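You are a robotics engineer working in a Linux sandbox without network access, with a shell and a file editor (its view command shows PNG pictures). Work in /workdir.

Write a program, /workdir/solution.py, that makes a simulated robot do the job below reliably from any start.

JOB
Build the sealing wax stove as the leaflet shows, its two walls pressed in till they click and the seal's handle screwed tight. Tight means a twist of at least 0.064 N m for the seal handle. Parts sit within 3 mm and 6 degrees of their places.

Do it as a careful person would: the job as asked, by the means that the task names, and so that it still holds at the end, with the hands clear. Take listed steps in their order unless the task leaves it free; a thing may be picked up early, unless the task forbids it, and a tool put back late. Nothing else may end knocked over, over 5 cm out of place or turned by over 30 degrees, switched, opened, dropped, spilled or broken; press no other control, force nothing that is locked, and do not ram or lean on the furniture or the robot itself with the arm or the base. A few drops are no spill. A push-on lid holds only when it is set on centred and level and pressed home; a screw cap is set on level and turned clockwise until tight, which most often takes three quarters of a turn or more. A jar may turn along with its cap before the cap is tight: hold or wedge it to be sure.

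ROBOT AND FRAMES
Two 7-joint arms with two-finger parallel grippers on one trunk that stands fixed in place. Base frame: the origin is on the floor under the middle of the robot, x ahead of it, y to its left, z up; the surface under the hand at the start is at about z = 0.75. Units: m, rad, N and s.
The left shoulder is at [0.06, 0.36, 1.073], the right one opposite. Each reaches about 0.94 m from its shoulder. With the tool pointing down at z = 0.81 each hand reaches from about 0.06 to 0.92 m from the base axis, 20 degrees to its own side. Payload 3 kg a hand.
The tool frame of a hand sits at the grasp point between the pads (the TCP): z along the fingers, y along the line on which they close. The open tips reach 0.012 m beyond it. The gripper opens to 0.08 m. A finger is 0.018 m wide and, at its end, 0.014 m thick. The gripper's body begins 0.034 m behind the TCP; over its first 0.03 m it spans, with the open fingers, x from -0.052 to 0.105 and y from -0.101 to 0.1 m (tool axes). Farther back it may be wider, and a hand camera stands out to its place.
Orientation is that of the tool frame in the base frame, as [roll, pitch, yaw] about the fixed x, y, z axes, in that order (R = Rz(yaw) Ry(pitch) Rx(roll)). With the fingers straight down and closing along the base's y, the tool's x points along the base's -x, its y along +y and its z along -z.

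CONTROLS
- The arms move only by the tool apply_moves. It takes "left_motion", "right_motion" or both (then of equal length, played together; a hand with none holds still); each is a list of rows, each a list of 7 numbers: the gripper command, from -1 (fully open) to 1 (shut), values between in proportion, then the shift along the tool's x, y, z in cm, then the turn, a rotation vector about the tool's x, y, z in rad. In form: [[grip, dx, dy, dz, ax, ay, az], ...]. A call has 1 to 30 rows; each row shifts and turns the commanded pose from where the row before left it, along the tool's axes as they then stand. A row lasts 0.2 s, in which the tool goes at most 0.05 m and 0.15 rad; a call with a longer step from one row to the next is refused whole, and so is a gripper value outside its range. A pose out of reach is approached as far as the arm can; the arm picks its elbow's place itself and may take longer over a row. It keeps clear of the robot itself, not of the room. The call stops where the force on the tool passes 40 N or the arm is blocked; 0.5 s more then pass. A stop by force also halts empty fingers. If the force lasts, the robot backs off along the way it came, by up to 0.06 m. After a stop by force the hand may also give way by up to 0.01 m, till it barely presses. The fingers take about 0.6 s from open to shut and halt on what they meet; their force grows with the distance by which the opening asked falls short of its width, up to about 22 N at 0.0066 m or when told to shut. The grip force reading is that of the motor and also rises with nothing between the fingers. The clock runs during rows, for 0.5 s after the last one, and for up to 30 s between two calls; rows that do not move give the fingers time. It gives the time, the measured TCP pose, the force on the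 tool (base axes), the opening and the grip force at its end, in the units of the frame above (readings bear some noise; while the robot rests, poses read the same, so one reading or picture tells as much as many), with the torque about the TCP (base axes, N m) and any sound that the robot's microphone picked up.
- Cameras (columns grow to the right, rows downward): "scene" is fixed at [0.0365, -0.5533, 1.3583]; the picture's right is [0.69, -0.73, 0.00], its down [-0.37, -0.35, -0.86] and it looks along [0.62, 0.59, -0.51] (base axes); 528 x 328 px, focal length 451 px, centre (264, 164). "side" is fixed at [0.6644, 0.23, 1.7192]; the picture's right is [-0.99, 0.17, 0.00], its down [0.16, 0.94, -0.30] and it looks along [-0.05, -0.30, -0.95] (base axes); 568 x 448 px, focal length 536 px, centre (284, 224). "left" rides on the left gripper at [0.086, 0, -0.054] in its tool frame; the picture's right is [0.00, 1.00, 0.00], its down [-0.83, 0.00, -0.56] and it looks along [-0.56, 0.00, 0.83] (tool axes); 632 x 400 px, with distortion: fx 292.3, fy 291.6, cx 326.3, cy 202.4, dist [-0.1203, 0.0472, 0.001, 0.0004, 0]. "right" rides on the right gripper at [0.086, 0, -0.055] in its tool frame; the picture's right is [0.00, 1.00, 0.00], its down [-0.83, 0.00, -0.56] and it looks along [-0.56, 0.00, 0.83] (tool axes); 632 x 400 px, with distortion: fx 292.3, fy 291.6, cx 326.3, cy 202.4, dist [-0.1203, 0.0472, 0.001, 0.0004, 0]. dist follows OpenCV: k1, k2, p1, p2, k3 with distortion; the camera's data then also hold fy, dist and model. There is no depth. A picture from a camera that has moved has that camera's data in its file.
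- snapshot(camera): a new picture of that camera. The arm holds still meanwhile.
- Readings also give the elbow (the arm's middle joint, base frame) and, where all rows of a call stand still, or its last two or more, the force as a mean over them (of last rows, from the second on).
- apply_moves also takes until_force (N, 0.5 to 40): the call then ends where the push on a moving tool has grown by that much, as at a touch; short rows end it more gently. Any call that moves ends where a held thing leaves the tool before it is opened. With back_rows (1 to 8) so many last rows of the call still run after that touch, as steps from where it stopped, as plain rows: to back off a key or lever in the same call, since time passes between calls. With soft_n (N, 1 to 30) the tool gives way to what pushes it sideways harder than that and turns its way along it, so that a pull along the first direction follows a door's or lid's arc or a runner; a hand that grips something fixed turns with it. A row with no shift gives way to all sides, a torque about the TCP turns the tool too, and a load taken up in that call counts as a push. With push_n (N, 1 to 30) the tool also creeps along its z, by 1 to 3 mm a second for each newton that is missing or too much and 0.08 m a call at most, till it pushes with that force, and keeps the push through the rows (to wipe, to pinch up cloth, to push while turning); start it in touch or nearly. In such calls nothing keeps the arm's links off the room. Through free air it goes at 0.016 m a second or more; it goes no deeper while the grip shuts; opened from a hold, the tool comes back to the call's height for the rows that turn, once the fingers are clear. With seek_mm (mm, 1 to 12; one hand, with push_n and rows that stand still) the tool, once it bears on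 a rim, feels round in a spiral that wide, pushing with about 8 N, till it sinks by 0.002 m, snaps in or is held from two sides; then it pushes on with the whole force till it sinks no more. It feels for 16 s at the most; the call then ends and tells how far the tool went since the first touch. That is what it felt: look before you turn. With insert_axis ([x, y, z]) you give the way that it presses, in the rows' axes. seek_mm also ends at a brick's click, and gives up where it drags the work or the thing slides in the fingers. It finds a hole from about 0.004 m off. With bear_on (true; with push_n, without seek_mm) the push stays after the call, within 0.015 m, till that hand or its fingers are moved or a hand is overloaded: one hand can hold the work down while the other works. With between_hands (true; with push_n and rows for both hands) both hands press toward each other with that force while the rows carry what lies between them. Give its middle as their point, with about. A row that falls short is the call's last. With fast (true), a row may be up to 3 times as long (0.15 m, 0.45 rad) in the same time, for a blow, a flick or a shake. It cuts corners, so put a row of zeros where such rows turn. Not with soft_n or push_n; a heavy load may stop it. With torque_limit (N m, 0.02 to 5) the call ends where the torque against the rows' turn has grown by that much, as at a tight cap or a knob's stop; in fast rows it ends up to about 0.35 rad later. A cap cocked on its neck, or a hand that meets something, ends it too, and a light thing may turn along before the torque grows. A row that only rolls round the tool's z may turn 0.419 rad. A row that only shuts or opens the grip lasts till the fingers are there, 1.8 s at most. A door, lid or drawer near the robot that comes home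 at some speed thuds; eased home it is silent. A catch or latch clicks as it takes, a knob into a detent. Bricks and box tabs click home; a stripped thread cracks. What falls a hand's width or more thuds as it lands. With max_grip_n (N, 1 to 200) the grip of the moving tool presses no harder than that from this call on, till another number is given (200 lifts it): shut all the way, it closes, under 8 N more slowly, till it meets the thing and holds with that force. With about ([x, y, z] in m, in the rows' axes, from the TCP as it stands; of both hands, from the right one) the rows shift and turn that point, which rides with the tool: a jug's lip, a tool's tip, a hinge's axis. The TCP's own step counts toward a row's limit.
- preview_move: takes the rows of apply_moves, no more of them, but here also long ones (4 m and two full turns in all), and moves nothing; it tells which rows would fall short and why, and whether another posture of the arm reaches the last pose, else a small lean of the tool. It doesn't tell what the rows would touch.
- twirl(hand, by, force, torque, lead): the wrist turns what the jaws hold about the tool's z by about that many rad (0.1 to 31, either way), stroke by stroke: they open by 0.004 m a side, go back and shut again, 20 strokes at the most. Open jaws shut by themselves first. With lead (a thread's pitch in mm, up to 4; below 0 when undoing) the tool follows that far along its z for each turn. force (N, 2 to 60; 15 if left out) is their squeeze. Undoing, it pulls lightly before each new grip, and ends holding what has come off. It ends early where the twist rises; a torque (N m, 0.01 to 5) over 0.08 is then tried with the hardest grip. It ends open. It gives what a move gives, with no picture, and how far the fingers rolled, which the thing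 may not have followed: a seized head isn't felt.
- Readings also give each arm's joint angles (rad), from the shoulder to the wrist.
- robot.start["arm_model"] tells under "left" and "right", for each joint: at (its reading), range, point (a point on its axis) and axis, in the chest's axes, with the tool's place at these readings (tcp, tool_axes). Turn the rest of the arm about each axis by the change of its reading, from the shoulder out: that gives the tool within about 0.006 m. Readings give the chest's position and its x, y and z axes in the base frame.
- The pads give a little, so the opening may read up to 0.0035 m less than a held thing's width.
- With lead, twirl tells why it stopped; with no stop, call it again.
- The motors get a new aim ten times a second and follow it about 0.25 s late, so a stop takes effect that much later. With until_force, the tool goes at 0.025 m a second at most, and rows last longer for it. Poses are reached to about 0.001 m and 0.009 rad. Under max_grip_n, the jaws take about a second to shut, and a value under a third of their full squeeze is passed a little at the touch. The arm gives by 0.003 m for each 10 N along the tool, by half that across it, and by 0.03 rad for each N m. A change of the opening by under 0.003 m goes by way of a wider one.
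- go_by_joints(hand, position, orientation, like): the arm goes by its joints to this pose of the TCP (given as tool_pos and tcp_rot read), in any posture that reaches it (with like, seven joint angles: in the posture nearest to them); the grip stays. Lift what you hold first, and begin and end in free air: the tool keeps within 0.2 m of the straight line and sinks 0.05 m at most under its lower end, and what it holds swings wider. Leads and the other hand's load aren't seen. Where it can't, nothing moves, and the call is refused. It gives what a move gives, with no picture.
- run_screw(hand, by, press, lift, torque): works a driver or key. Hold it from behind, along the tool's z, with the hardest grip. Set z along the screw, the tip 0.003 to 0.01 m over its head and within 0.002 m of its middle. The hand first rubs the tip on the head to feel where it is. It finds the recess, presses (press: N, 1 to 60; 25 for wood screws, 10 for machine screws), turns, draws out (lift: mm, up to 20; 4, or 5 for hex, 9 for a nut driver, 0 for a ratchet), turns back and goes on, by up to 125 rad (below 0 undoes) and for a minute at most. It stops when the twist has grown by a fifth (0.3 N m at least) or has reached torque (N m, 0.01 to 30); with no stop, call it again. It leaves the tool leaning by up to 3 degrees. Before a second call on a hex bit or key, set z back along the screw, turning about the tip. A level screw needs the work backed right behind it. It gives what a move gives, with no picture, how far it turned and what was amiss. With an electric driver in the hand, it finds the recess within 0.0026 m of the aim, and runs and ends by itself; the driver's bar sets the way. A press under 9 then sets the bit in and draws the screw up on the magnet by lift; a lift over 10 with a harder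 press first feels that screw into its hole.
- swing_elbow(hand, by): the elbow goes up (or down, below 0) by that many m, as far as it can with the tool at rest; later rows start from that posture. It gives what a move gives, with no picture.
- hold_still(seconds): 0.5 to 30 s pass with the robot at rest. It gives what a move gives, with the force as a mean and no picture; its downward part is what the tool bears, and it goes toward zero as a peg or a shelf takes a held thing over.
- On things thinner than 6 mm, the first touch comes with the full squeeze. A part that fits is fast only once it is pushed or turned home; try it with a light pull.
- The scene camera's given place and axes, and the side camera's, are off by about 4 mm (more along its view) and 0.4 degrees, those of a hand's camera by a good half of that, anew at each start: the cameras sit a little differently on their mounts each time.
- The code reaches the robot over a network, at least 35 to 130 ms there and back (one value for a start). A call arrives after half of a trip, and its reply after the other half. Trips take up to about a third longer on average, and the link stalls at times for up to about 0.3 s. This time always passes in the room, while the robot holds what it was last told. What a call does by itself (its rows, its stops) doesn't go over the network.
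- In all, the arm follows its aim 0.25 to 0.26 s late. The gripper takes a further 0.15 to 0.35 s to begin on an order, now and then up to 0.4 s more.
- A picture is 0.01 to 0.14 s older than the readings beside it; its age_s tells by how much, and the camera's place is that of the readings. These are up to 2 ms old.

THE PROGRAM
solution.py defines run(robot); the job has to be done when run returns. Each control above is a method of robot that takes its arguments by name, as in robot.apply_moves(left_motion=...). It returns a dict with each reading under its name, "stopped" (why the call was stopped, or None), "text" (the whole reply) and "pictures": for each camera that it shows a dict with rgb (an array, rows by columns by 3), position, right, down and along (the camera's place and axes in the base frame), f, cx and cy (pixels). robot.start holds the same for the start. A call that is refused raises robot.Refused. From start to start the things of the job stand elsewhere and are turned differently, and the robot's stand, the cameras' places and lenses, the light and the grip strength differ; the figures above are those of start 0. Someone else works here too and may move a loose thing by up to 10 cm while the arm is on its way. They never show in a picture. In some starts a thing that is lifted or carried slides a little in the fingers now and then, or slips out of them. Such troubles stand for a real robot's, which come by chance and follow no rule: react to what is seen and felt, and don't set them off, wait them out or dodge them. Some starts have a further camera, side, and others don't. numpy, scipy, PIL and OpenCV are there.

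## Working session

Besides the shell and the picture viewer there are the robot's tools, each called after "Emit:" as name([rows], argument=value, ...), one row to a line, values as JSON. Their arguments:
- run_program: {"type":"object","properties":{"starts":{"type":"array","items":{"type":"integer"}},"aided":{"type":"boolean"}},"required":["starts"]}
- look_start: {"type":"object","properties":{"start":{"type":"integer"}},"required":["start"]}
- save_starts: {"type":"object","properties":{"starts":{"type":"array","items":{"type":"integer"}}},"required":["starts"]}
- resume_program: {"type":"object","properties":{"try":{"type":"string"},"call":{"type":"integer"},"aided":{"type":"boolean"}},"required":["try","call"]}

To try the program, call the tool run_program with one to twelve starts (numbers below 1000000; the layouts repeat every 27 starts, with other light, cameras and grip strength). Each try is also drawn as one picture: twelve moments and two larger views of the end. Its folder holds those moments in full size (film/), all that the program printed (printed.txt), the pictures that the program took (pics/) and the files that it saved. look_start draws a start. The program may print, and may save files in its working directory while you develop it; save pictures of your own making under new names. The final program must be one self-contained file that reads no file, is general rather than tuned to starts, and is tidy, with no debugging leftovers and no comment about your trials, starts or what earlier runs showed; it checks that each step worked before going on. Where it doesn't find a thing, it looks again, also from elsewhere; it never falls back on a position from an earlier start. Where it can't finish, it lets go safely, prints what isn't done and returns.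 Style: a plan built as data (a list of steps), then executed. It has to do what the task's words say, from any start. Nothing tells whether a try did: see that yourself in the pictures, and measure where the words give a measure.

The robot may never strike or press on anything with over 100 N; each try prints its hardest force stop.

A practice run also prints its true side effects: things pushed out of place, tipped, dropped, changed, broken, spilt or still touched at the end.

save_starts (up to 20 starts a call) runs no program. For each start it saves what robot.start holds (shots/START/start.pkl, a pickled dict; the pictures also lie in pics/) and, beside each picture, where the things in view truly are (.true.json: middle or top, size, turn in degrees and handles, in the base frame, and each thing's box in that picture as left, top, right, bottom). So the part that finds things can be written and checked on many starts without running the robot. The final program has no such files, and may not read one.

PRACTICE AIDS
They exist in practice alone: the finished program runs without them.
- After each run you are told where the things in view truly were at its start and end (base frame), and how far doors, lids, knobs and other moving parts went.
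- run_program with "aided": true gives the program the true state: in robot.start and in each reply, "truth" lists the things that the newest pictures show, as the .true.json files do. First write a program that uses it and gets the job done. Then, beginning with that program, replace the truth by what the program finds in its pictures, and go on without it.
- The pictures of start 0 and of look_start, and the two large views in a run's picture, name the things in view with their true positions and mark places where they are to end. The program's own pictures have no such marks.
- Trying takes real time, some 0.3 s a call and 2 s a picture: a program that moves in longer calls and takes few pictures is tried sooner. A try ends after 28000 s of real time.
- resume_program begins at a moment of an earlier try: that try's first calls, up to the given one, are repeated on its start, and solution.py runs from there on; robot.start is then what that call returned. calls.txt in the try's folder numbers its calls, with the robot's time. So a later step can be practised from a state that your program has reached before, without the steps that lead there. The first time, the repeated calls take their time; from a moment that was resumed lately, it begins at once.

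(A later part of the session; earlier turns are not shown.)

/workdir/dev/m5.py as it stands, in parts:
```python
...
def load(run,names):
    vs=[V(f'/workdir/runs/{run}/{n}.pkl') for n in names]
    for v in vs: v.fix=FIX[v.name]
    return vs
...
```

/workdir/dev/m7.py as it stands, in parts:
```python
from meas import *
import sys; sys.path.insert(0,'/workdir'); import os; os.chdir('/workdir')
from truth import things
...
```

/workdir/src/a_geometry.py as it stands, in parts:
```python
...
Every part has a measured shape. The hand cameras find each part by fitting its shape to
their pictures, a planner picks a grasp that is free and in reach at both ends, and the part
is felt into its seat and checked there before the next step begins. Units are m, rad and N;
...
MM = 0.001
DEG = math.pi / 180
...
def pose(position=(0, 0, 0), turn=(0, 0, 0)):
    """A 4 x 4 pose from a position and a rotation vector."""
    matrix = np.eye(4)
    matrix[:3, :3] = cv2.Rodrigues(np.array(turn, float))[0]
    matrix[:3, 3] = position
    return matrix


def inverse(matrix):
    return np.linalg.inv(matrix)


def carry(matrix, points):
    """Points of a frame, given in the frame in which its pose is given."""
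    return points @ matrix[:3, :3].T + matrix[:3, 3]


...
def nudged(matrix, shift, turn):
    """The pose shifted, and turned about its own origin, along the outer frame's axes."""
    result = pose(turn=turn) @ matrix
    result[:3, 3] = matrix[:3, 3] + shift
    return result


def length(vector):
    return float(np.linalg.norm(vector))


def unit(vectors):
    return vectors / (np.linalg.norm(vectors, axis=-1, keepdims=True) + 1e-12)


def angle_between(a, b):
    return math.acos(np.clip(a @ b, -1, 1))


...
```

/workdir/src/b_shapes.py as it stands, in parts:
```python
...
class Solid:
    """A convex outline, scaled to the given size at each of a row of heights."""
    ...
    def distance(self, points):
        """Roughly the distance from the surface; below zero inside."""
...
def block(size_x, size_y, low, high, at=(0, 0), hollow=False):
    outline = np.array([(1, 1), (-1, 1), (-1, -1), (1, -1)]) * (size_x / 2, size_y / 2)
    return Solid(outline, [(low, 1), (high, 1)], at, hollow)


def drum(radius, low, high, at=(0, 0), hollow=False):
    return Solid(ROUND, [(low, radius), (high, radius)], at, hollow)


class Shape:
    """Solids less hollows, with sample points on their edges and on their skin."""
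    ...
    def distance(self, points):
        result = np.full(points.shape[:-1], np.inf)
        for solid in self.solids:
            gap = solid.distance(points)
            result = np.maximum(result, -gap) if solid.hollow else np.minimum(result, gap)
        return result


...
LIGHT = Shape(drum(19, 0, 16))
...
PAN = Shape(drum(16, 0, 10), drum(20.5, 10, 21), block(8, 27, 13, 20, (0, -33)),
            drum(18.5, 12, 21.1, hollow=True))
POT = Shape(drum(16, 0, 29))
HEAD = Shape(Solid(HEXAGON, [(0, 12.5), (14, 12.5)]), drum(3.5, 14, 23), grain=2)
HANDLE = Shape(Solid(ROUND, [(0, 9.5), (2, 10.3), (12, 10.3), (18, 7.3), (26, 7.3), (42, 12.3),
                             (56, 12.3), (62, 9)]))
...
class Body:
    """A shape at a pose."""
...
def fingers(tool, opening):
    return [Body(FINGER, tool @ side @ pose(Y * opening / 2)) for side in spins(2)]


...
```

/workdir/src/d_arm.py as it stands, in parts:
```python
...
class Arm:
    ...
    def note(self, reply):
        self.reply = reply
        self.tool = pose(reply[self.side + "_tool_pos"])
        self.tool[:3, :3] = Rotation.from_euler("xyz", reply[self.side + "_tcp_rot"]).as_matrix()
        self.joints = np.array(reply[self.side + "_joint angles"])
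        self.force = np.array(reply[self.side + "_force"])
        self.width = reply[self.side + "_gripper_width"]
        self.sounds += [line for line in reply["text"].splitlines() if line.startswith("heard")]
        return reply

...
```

View /tmp/a.png

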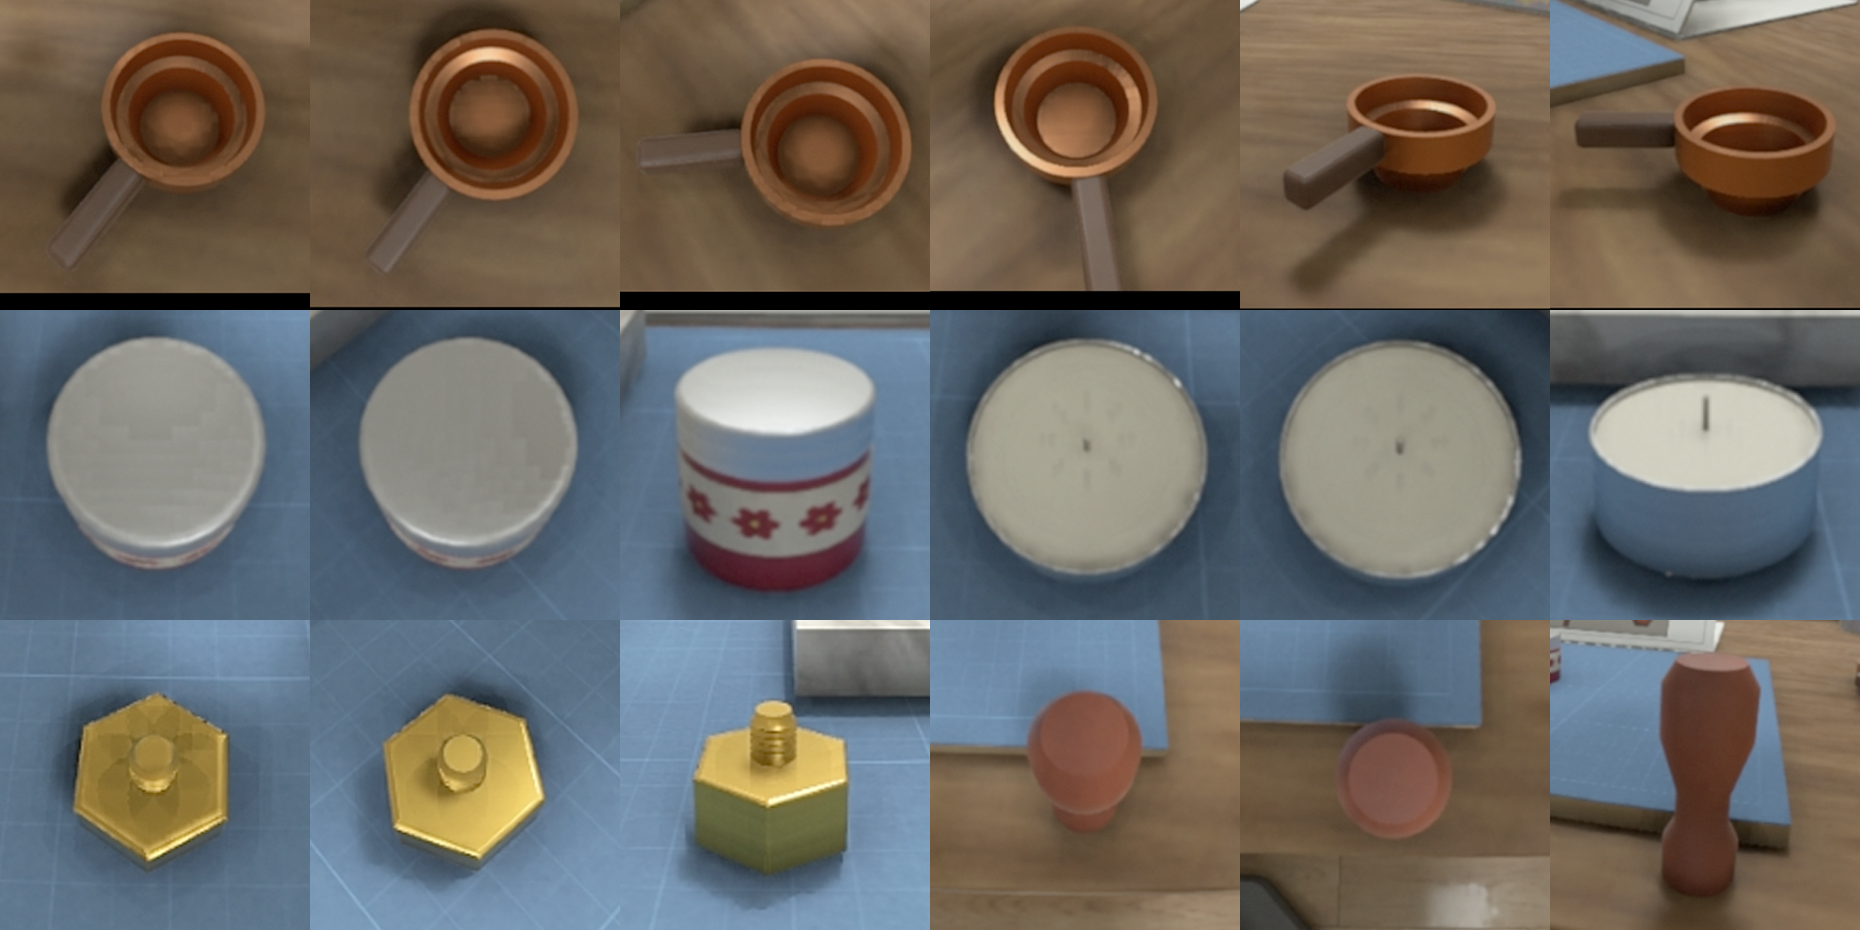

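```bash
cd /workdir/src && cat > c_vision.py <<'EOF'
from b_shapes import *  # dev


# ---------------------------------------------------------------------------- pictures

def sample(image, pixels):
    """The image's values at these pixel positions."""
    flat = np.ascontiguousarray(pixels, np.float32).reshape(-1, 2)
    grid = np.resize(flat, (len(flat) // 1024 + 1, 1024, 2))
    values = cv2.remap(image, grid, None, cv2.INTER_LINEAR, borderMode=cv2.BORDER_REPLICATE)
    return values.reshape(-1, *image.shape[2:])[:len(flat)].reshape(pixels.shape[:-1] + image.shape[2:])


class View:
    """A picture with its camera; a hand's picture also knows the fingers that it shows."""

    def __init__(self, picture, arm=None):
        self.arm, self.rgb = arm, picture["rgb"]
        self.given = pose(picture["position"])
        self.given[:3, :3] = Rotation.from_matrix(
            np.transpose([picture["right"], picture["down"], picture["along"]])).as_matrix()
        self.focal = np.array([picture["f"], picture.get("fy", picture["f"])])
        self.centre = np.array([picture["cx"], picture["cy"]])
        self.lens = picture.get("dist", [0] * 5)
        self.tool = arm.tool if arm else None
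        self.fingers = fingers(arm.tool, arm.width) if arm else []
        image = cv2.GaussianBlur(self.rgb.astype(np.float32), (0, 0), 0.6)
        image *= 100 / np.median(image.mean(2))
        dx, dy = (cv2.Scharr(image, -1, *order) / 32 for order in ((1, 0), (0, 1)))
        self.slopes = np.dstack([(dx * dx).sum(2), (dx * dy).sum(2), (dy * dy).sum(2)])

    @property
    def camera(self):
        return self.given @ self.arm.mount if self.arm else self.given

    def image_of(self, points):
        """Pixel positions of points given in the camera's frame."""
        depth = np.maximum(points[..., 2], 1e-3)
        x, y = points[..., 0] / depth, points[..., 1] / depth
        k1, k2, p1, p2, k3 = self.lens
        r = x * x + y * y
        gain = 1 + r * (k1 + r * (k2 + r * k3))
        bent = [x * gain + 2 * p1 * x * y + p2 * (r + 2 * x * x),
                y * gain + 2 * p2 * x * y + p1 * (r + 2 * y * y)]
        return np.clip(np.stack(bent, -1) * self.focal + self.centre, -1000, 2000)

    def project(self, points):
        return self.image_of(carry(inverse(self.camera), points))

    def holds(self, pixels):
        rows, columns = self.rgb.shape[:2]
        x, y = pixels[..., 0], pixels[..., 1]
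        return (x > 6) & (x < columns - 7) & (y > 3) & (y < rows - 4)

    def hidden(self, points, bodies):
        """Which points lie behind one of the bodies or behind a finger."""
        eye = self.camera[:3, 3]
        rays, result = unit(eye - points), np.zeros(len(points), bool)
        for body in bodies + self.fingers:
            along = ((body.middle - points) * rays).sum(1)
            passing = np.linalg.norm(points + along[:, None] * rays - body.middle, axis=1)
            radius = body.shape.radius
            near = (passing < radius) & (along > -radius) & ~result
            if near.any():
                steps = np.maximum(along[near] - radius, 0)[:, None] \
                    + np.arange(1.5 * MM, min(2 * radius, 0.12), 2 * MM)
                track = points[near, None] + steps[..., None] * rays[near, None]
                result[near] = (body.shape.distance(carry(inverse(body.pose), track)) < -0.25 * MM).any(1)
        return result

    def outline(self, body, scene):
        """The body's edge samples that this picture should show."""
        edges = body.shape.edges
        sight = unit(carry(inverse(body.pose), self.camera[:3, 3]) - edges[:, 0])
        one, other = (edges[:, 2] * sight).sum(1), (edges[:, 3] * sight).sum(1)
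        edges = edges[np.where(body.shape.sharp, np.maximum(one, other) > 0, one * other < 0)]
        points = carry(body.pose, edges[:, 0])
        shown = self.holds(self.project(points))
        return edges[shown][~self.hidden(points[shown], [body] + scene)]

    def trace(self, edges, placed):
        """Pixel positions and picture normals of edges, for a pose in the camera's frame."""
        pixels = self.image_of(carry(placed, edges[:, 0]))
        along = unit(self.image_of(carry(placed, edges[:, 0] + 1e-4 * edges[:, 1])) - pixels)
        return pixels, along[:, ::-1] * (1, -1)

    def contrast(self, pixels, normals):
        """How steeply the picture changes along the normals, and not across them."""
        xx, xy, yy = np.moveaxis(sample(self.slopes, pixels), -1, 0)
        x, y = normals[..., 0], normals[..., 1]
        along = np.maximum(x * x * xx + 2 * x * y * xy + y * y * yy, 0)
        return np.maximum(np.sqrt(along) - 1.5 * np.sqrt(np.maximum(xx + yy - along, 0)), 0)

    def nearest_edges(self, pixels, normals, reach):
        """How far along each normal the picture has an edge, and how clear that edge is."""
        steps = np.arange(-reach - 2, reach + 2.1, 0.5)
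        profile = self.contrast(pixels[:, None] + steps[:, None] * normals[:, None], normals[:, None])
        clear = profile / (profile + 15)
        peaks = (profile >= np.roll(profile, 1, 1)) & (profile >= np.roll(profile, -1, 1))
        peaks[:, [0, -1]] = False
        merit = peaks * clear * np.exp(-0.5 * (steps / reach) ** 2)
        best = merit.argmax(1)
        top = profile[np.arange(len(best)), best]
        crest = np.maximum(profile - 0.6 * top[:, None], 0) * (abs(steps - steps[best, None]) < 1.6)
        found = merit.max(1) > 0
        return crest @ steps / (crest.sum(1) + 1e-9), found * top ** 2 / (top ** 2 + 25)


def align(shape, views, scene, model, spread, reaches):
    """Finds the numbers for which model(numbers, view), the shape's pose in the camera's frame,
    lays its edges on those of the pictures. Their spread says how far they may be from zero."""
    spread = np.array(spread, float)
    numbers, free = np.zeros(len(spread)), np.flatnonzero(spread)
    for reach in reaches:
        slopes, misses, weights = [], [], []
        for view in views:
            placed = model(numbers, view)
            edges = view.outline(Body(shape, view.camera @ placed), scene)
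            pixels, normals = view.trace(edges, placed)
            miss, weight = view.nearest_edges(pixels, normals, reach)
            moved = [view.image_of(carry(model(numbers + 1e-5 * step, view), edges[:, 0]))
                     for step in np.eye(len(spread))[free]]
            slopes.append(((np.array(moved) - pixels) * normals).sum(2).T / 1e-5)
            misses.append(miss)
            weights.append(weight)
        slopes, misses, weights = np.vstack(slopes), np.hstack(misses), np.hstack(weights)
        step, prior = np.zeros(len(free)), 1 / spread[free] ** 2
        for scale in (reach, reach / 2, reach / 3, reach / 3):
            trust = weights / (1 + ((misses - slopes @ step) / scale) ** 2) / reach ** 2
            step = np.linalg.solve(slopes.T @ (slopes * trust[:, None]) + np.diag(prior),
                                   slopes.T @ (trust * misses) - prior * numbers[free])
        numbers[free] += step
    return numbers


def refine(body, views, scene, spread, reaches=(5, 3, 2, 1.5, 1.5), axes=np.eye(3)):
    """The body, moved so that it fits the pictures; spread is for shifts and turns about the axes."""
    centred, back = body.pose @ pose(body.shape.middle), pose(-body.shape.middle)

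    def moved(numbers):
        return nudged(centred, axes @ numbers[:3], axes @ numbers[3:]) @ back

    def model(numbers, view):
        return inverse(view.camera) @ moved(numbers)

    return Body(body.shape, moved(align(body.shape, views, scene, model, spread, reaches)))


def support(body, views, scene):
    """The share of the body's edges that the pictures show where they should be."""
    shares = []
    for view in views:
        pixels, normals = view.trace(view.outline(body, scene), inverse(view.camera) @ body.pose)
        miss, weight = view.nearest_edges(pixels, normals, 1.5)
        shares.append(weight / (1 + (miss / 0.9) ** 4))
    shares = np.hstack(shares)
    return shares.sum() / (len(shares) + 5)
EOF
cat > /workdir/dev/lib.py <<'EOF'
import sys, pickle, json, glob, time, types
sys.path.insert(0,'/workdir/src'); sys.path.insert(0,'/workdir')
from c_vision import *
np.set_printoptions(precision=2,suppress=True,linewidth=170)
FIX={'left':pose(np.array([-0.06,1.27,0.37])/1e3,np.array([-1.38,4.16,-7.62])/1e3),'right':pose(np.array([.19,3.43,4.65])/1e3,np.array([4.94,6.23,-8.31])/1e3)}
def old(run,names):
    out=[]
    for n in names:
        r=pickle.load(open(f'/workdir/runs/{run}/{n}.pkl','rb')); side,p=list(r['pictures'].items())[0]
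        T=np.eye(4); T[:3,3],T[:3,:3]=r['tool']
        arm=types.SimpleNamespace(tool=T,width=r['last'][side+'_gripper_width'] if 'last' in r else 0.08,mount=FIX[side],side=side)
        out.append(View(p,arm))
    return out
def draw(v,bodies,scene=(),size=310,span=None,gamma=0.7,dots=True):
    b=bodies[0]; c=v.project(b.middle); d=length(v.camera[:3,3]-b.middle); s=(span or 2.3*b.shape.radius)/d*v.focal[0]
    M=np.array([[s/size,0,c[0]-s/2],[0,s/size,c[1]-s/2]])
    im=cv2.warpAffine(v.rgb,M,(size,size),flags=cv2.INTER_CUBIC|cv2.WARP_INVERSE_MAP)
    im=(255*(im/255.)**gamma).astype(np.uint8)
    for b,col in zip(bodies,[(0,255,0),(255,0,255),(255,255,0),(0,255,255)]*5):
        if not dots: break
        for q in (v.project(carry(b.pose,v.outline(b,list(scene))[:,0]))-M[:,2])*size/s:
            cv2.circle(im,(int(round(q[0])),int(round(q[1]))),1,col,-1)
    return im
def save(ims,cols=6,f='/tmp/a.png'):
    h=max(i.shape[0] for i in ims); w=max(i.shape[1] for i in ims); rows=(len(ims)+cols-1)//cols
    W=np.zeros((h*rows,w*min(cols,len(ims)),3),np.uint8)
    for k,i in enumerate(ims): W[h*(k//cols):h*(k//cols)+i.shape[0],w*(k%cols):w*(k%cols)+i.shape[1]]=i
    cv2.imwrite(f,W[...,::-1])
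def label(im,t,y=14):
    cv2.putText(im,t,(3,y),0,0.45,(0,0,0),3); cv2.putText(im,t,(3,y),0,0.45,(255,255,0),1); return im
def desc(P):
    return '(%.1f %.1f %.1f) tilt %.1f yaw %.1f'%(*(P[:3,3]*1000),angle_between(P[:3,2],Z)/DEG,math.atan2(P[1,0],P[0,0])/DEG)
EOF
cat > /workdir/dev/t1.py <<'EOF'
from lib import *
ims=[]
C={'pan':(PAN,(0.6245,-0.429,0.75),-127),'pot':(POT,(0.556,-0.202,0.7587),0),'light':(LIGHT,(0.489,-0.125,0.7587),0),'head':(HEAD,(0.481,0.038,0.7587),116),'handle':(HANDLE,(0.427,-0.318,0.75),0)}
for n,ks in [('pan',range(6)),('pot',[0,2,4]),('light',[0,2,4]),('head',[0,2,4]),('handle',[0,1,3])]:
    vs=old('005_start25',[f'{n}{k}' for k in ks]); sh,p,yaw=C[n]
    t=time.time()
    b=refine(Body(sh,pose(p,Z*yaw*DEG)),vs,[],[.01,.01,.003,.1,.1,.3],(12,8,5,3,2,1.5,1.5))
    print(n,desc(b.pose),support(b,vs,[]),time.time()-t)
    ims+=[draw(v,[b]) for v in vs]
save(ims)
EOF
cd /workdir/dev; python t1.py
```

```text
pan (624.5 -428.3 749.8) tilt 0.5 yaw -128.6 0.5818699491775718 0.18359994888305664
pot (556.8 -201.9 758.8) tilt 0.4 yaw 10.0 0.660148025220351 0.05888199806213379
light (490.4 -125.2 759.2) tilt 2.6 yaw 1.2 0.6950258309324422 0.05527687072753906
head (480.7 38.2 759.3) tilt 1.8 yaw 117.1 0.4843233019815551 0.06499099731445312
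handle (426.4 -318.2 750.0) tilt 1.0 yaw 0.7 0.5824008827196312 0.07343840599060059
```

View /tmp/a.png

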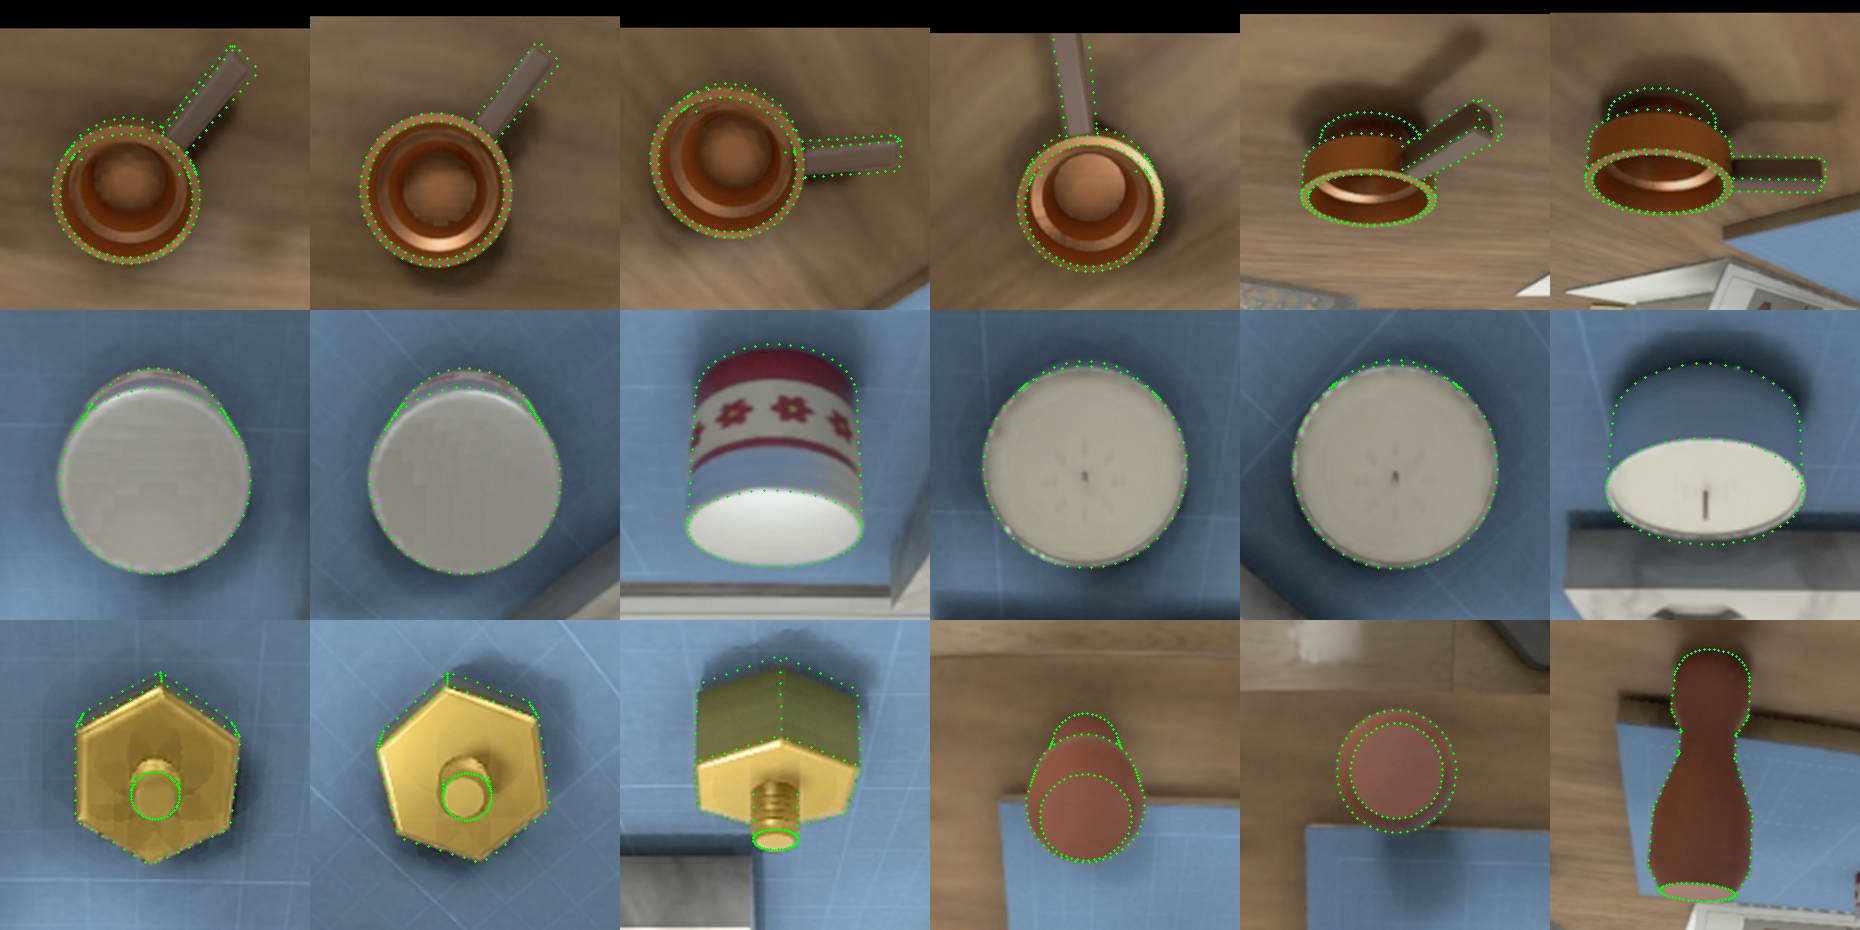

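```bash
cat > /workdir/dev/dims.py <<'EOF'
from lib import *
def fitdims(vs,build,x0,P0,names,zfree=0.0):
    x=np.array(x0,float); P=P0
    for reach in (3,2,1.5,1.5,1.2,1.2):
        sh=build(x); b=refine(Body(sh,P),vs,[],[.01,.01,zfree,0,0,.3],(reach,reach)); P=b.pose
        # all raw edges with fixed sample counts
        def raw(x):
            S=build(x,True); out=[]
            for s in S:
                c=s.corners; a=np.roll(c,-1,1); out+= [np.stack([c,a],2).reshape(-1,2,3),np.stack([c[:-1],c[1:]],2).reshape(-1,2,3)]
            return np.vstack(out)
        R0=raw(x); dR=[(raw(x+0.01*e)-R0)/0.01 for e in np.eye(len(x))]
        A=[];r=[];w=[]
        for v in vs:
            E=v.outline(b,[]); pl=inverse(v.camera)@P; px,n=v.trace(E,pl); m,wt=v.nearest_edges(px,n,reach)
            d=R0[:,1]-R0[:,0]; t=np.clip(((E[:,None,0]-R0[None,:,0])*d).sum(-1)/((d*d).sum(-1)+1e-18),0,1)
            k=np.linalg.norm(R0[None,:,0]+t[...,None]*d-E[:,None,0],axis=-1).argmin(1); t=t[np.arange(len(k)),k][:,None]
            J=[((v.image_of(carry(pl,E[:,0]+0.01*(D[k,0]*(1-t)+D[k,1]*t)))-px)*n).sum(1)/0.01 for D in dR]
            J+=[((v.image_of(carry(pl,E[:,0]+1e-5*e))-px)*n).sum(1)/0.01 for e in (X,Y)]
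            A.append(np.array(J).T); r.append(m); w.append(wt)
        A=np.vstack(A); r=np.hstack(r); w=np.hstack(w); s=np.zeros(A.shape[1])
        for it in range(5):
            tr=w/(1+((r-A@s)/(reach/2))**2); H=A.T@(A*tr[:,None])+0.5*np.eye(len(s)); s=np.linalg.solve(H,A.T@(tr*r))
        x+=s[:len(x)]; P=P@pose((s[-2]*MM,s[-1]*MM,0))
    sd=np.sqrt(np.diag(np.linalg.inv(H)))*0.5
    print(' '.join('%s=%.2f(%.2f)'%t for t in zip(names.split(),x,sd))); b=Body(build(x),P); print('  ',desc(P),support(b,vs,[]))
    b6=refine(b,vs,[],[.01,.01,.01,.3,.3,.3],(2,1.5,1.5)); print('   free',desc(b6.pose))
    return b
def mk(f,grain=2.5):
    return lambda x,raw=False: f(*x) if raw else Shape(*f(*x),grain=grain)
if __name__=='__main__':
    ims=[]
    def do(n,cnt,f,x0,p,yaw,names,show):
        vs=old('005_start25',[f'{n}{k}' for k in range(cnt)])
        b=fitdims(vs,mk(f),x0,pose(p,Z*yaw*DEG),names); ims.extend(draw(vs[k],[b],size=460) for k in show)
    do('pan',6,lambda rb,rf,zf,zs,R,H,w,L,z0,z1,ri,zi,r2,z2,zb:[Solid(ROUND,[(0,rb),(zf,rf),(zs,rf)]),drum(R,zs,H),block(w,L-19,z0,z1,(0,-(L+19)/2)),Solid(ROUND,[(zb,r2-1),(z2,r2),(zi,ri),(H+.1,ri)],hollow=True)],
       [13,15.5,4,10,20.5,21,8,46,13,20,18.5,13,14,11,2],(0.6245,-0.4283,0.75),-128.6,'rb rf zf zs R H w L z0 z1 ri zi r2 z2 zb',[0,3,4,5])
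    do('pot',5,lambda r0,r1,z1,R,H,a,b:[Solid(ROUND,[(0,r0),(a,r1),(b,r1),(z1,r1)]),drum(R,z1,H)],[15.5,15.5,19,16,29,7,17],(0.5568,-0.2019,0.7587),0,'r0 r1 z1 R H a b',[1,4])
    do('light',5,lambda r0,R,H:[Solid(ROUND,[(0,r0),(H,R)])],[19,19,16],(0.4897,-0.1252,0.7587),0,'r0 R H',[1,4])
    do('head',5,lambda R,H,rs,zs,rt,T:[Solid(HEXAGON,[(0,R),(H,R)]),Solid(ROUND,[(H,rs),(zs,rs),(T,rt)])],[12.5,13,3.7,20.5,3,23],(0.4807,0.0382,0.7587),117,'R H rs zs rt T',[1,4])
    do('handle',4,lambda r0,r1,z1,z2,r2,z3,z4,r3,z5,z6,r4,H:[Solid(ROUND,[(0,r0),(z1,r1),(z2,r1),(z3,r2),(z4,r2),(z5,r3),(z6,r3),(H,r4)])],[9.5,10.3,2,12,7.3,18,26,12.3,42,56,9,62],(0.4264,-0.3182,0.75),0,'r0 r1 z1 z2 r2 z3 z4 r3 z5 z6 r4 H',[1,3])
    save(ims,4)
EOF
cd /workdir/dev; python dims.py
```

```text
rb=13.16(0.11) rf=14.17(0.04) zf=1.68(0.26) zs=10.89(0.05) R=20.51(0.01) H=20.87(0.02) w=6.95(0.05) L=45.25(0.07) z0=13.35(0.06) z1=20.09(0.05) ri=18.33(0.01) zi=11.56(0.07) r2=14.32(0.09) z2=11.78(0.64) zb=4.36(0.64)
   (624.5 -428.2 750.0) tilt 0.0 yaw -127.8 0.6316409806844252
   free (624.5 -428.2 750.0) tilt 0.2 yaw -127.9
r0=15.19(0.07) r1=16.23(0.02) z1=19.09(0.04) R=16.14(0.01) H=28.93(0.04) a=5.26(0.40) b=17.00(0.71)
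   (556.7 -202.1 758.7) tilt 0.0 yaw -0.1 0.6916012422090181
   free (556.6 -202.2 758.6) tilt 0.6 yaw 1.9
r0=17.81(0.07) R=19.24(0.02) H=16.00(0.05)
   (489.9 -125.4 758.7) tilt 0.0 yaw 13.1 0.7311973451215283
   free (490.0 -125.4 758.6) tilt 0.7 yaw 14.4
R=12.36(0.02) H=14.56(0.05) rs=2.86(0.05) zs=22.83(0.67) rt=2.91(0.02) T=23.80(0.04)
   (480.5 38.2 758.7) tilt 0.0 yaw 117.3 0.6878505661663951
   free (480.5 38.2 758.7) tilt 0.3 yaw 117.4
r0=10.50(0.06) r1=10.50(0.07) z1=1.63(0.71) z2=11.45(0.29) r2=7.27(0.08) z3=17.63(0.37) z4=25.75(0.36) r3=12.43(0.03) z5=42.15(0.24) z6=55.72(0.13) r4=9.00(0.02) H=62.16(0.04)
   (427.3 -318.0 750.0) tilt 0.0 yaw -1.3 0.5532032191857991
   free (427.1 -318.1 749.9) tilt 0.3 yaw -4.8
```

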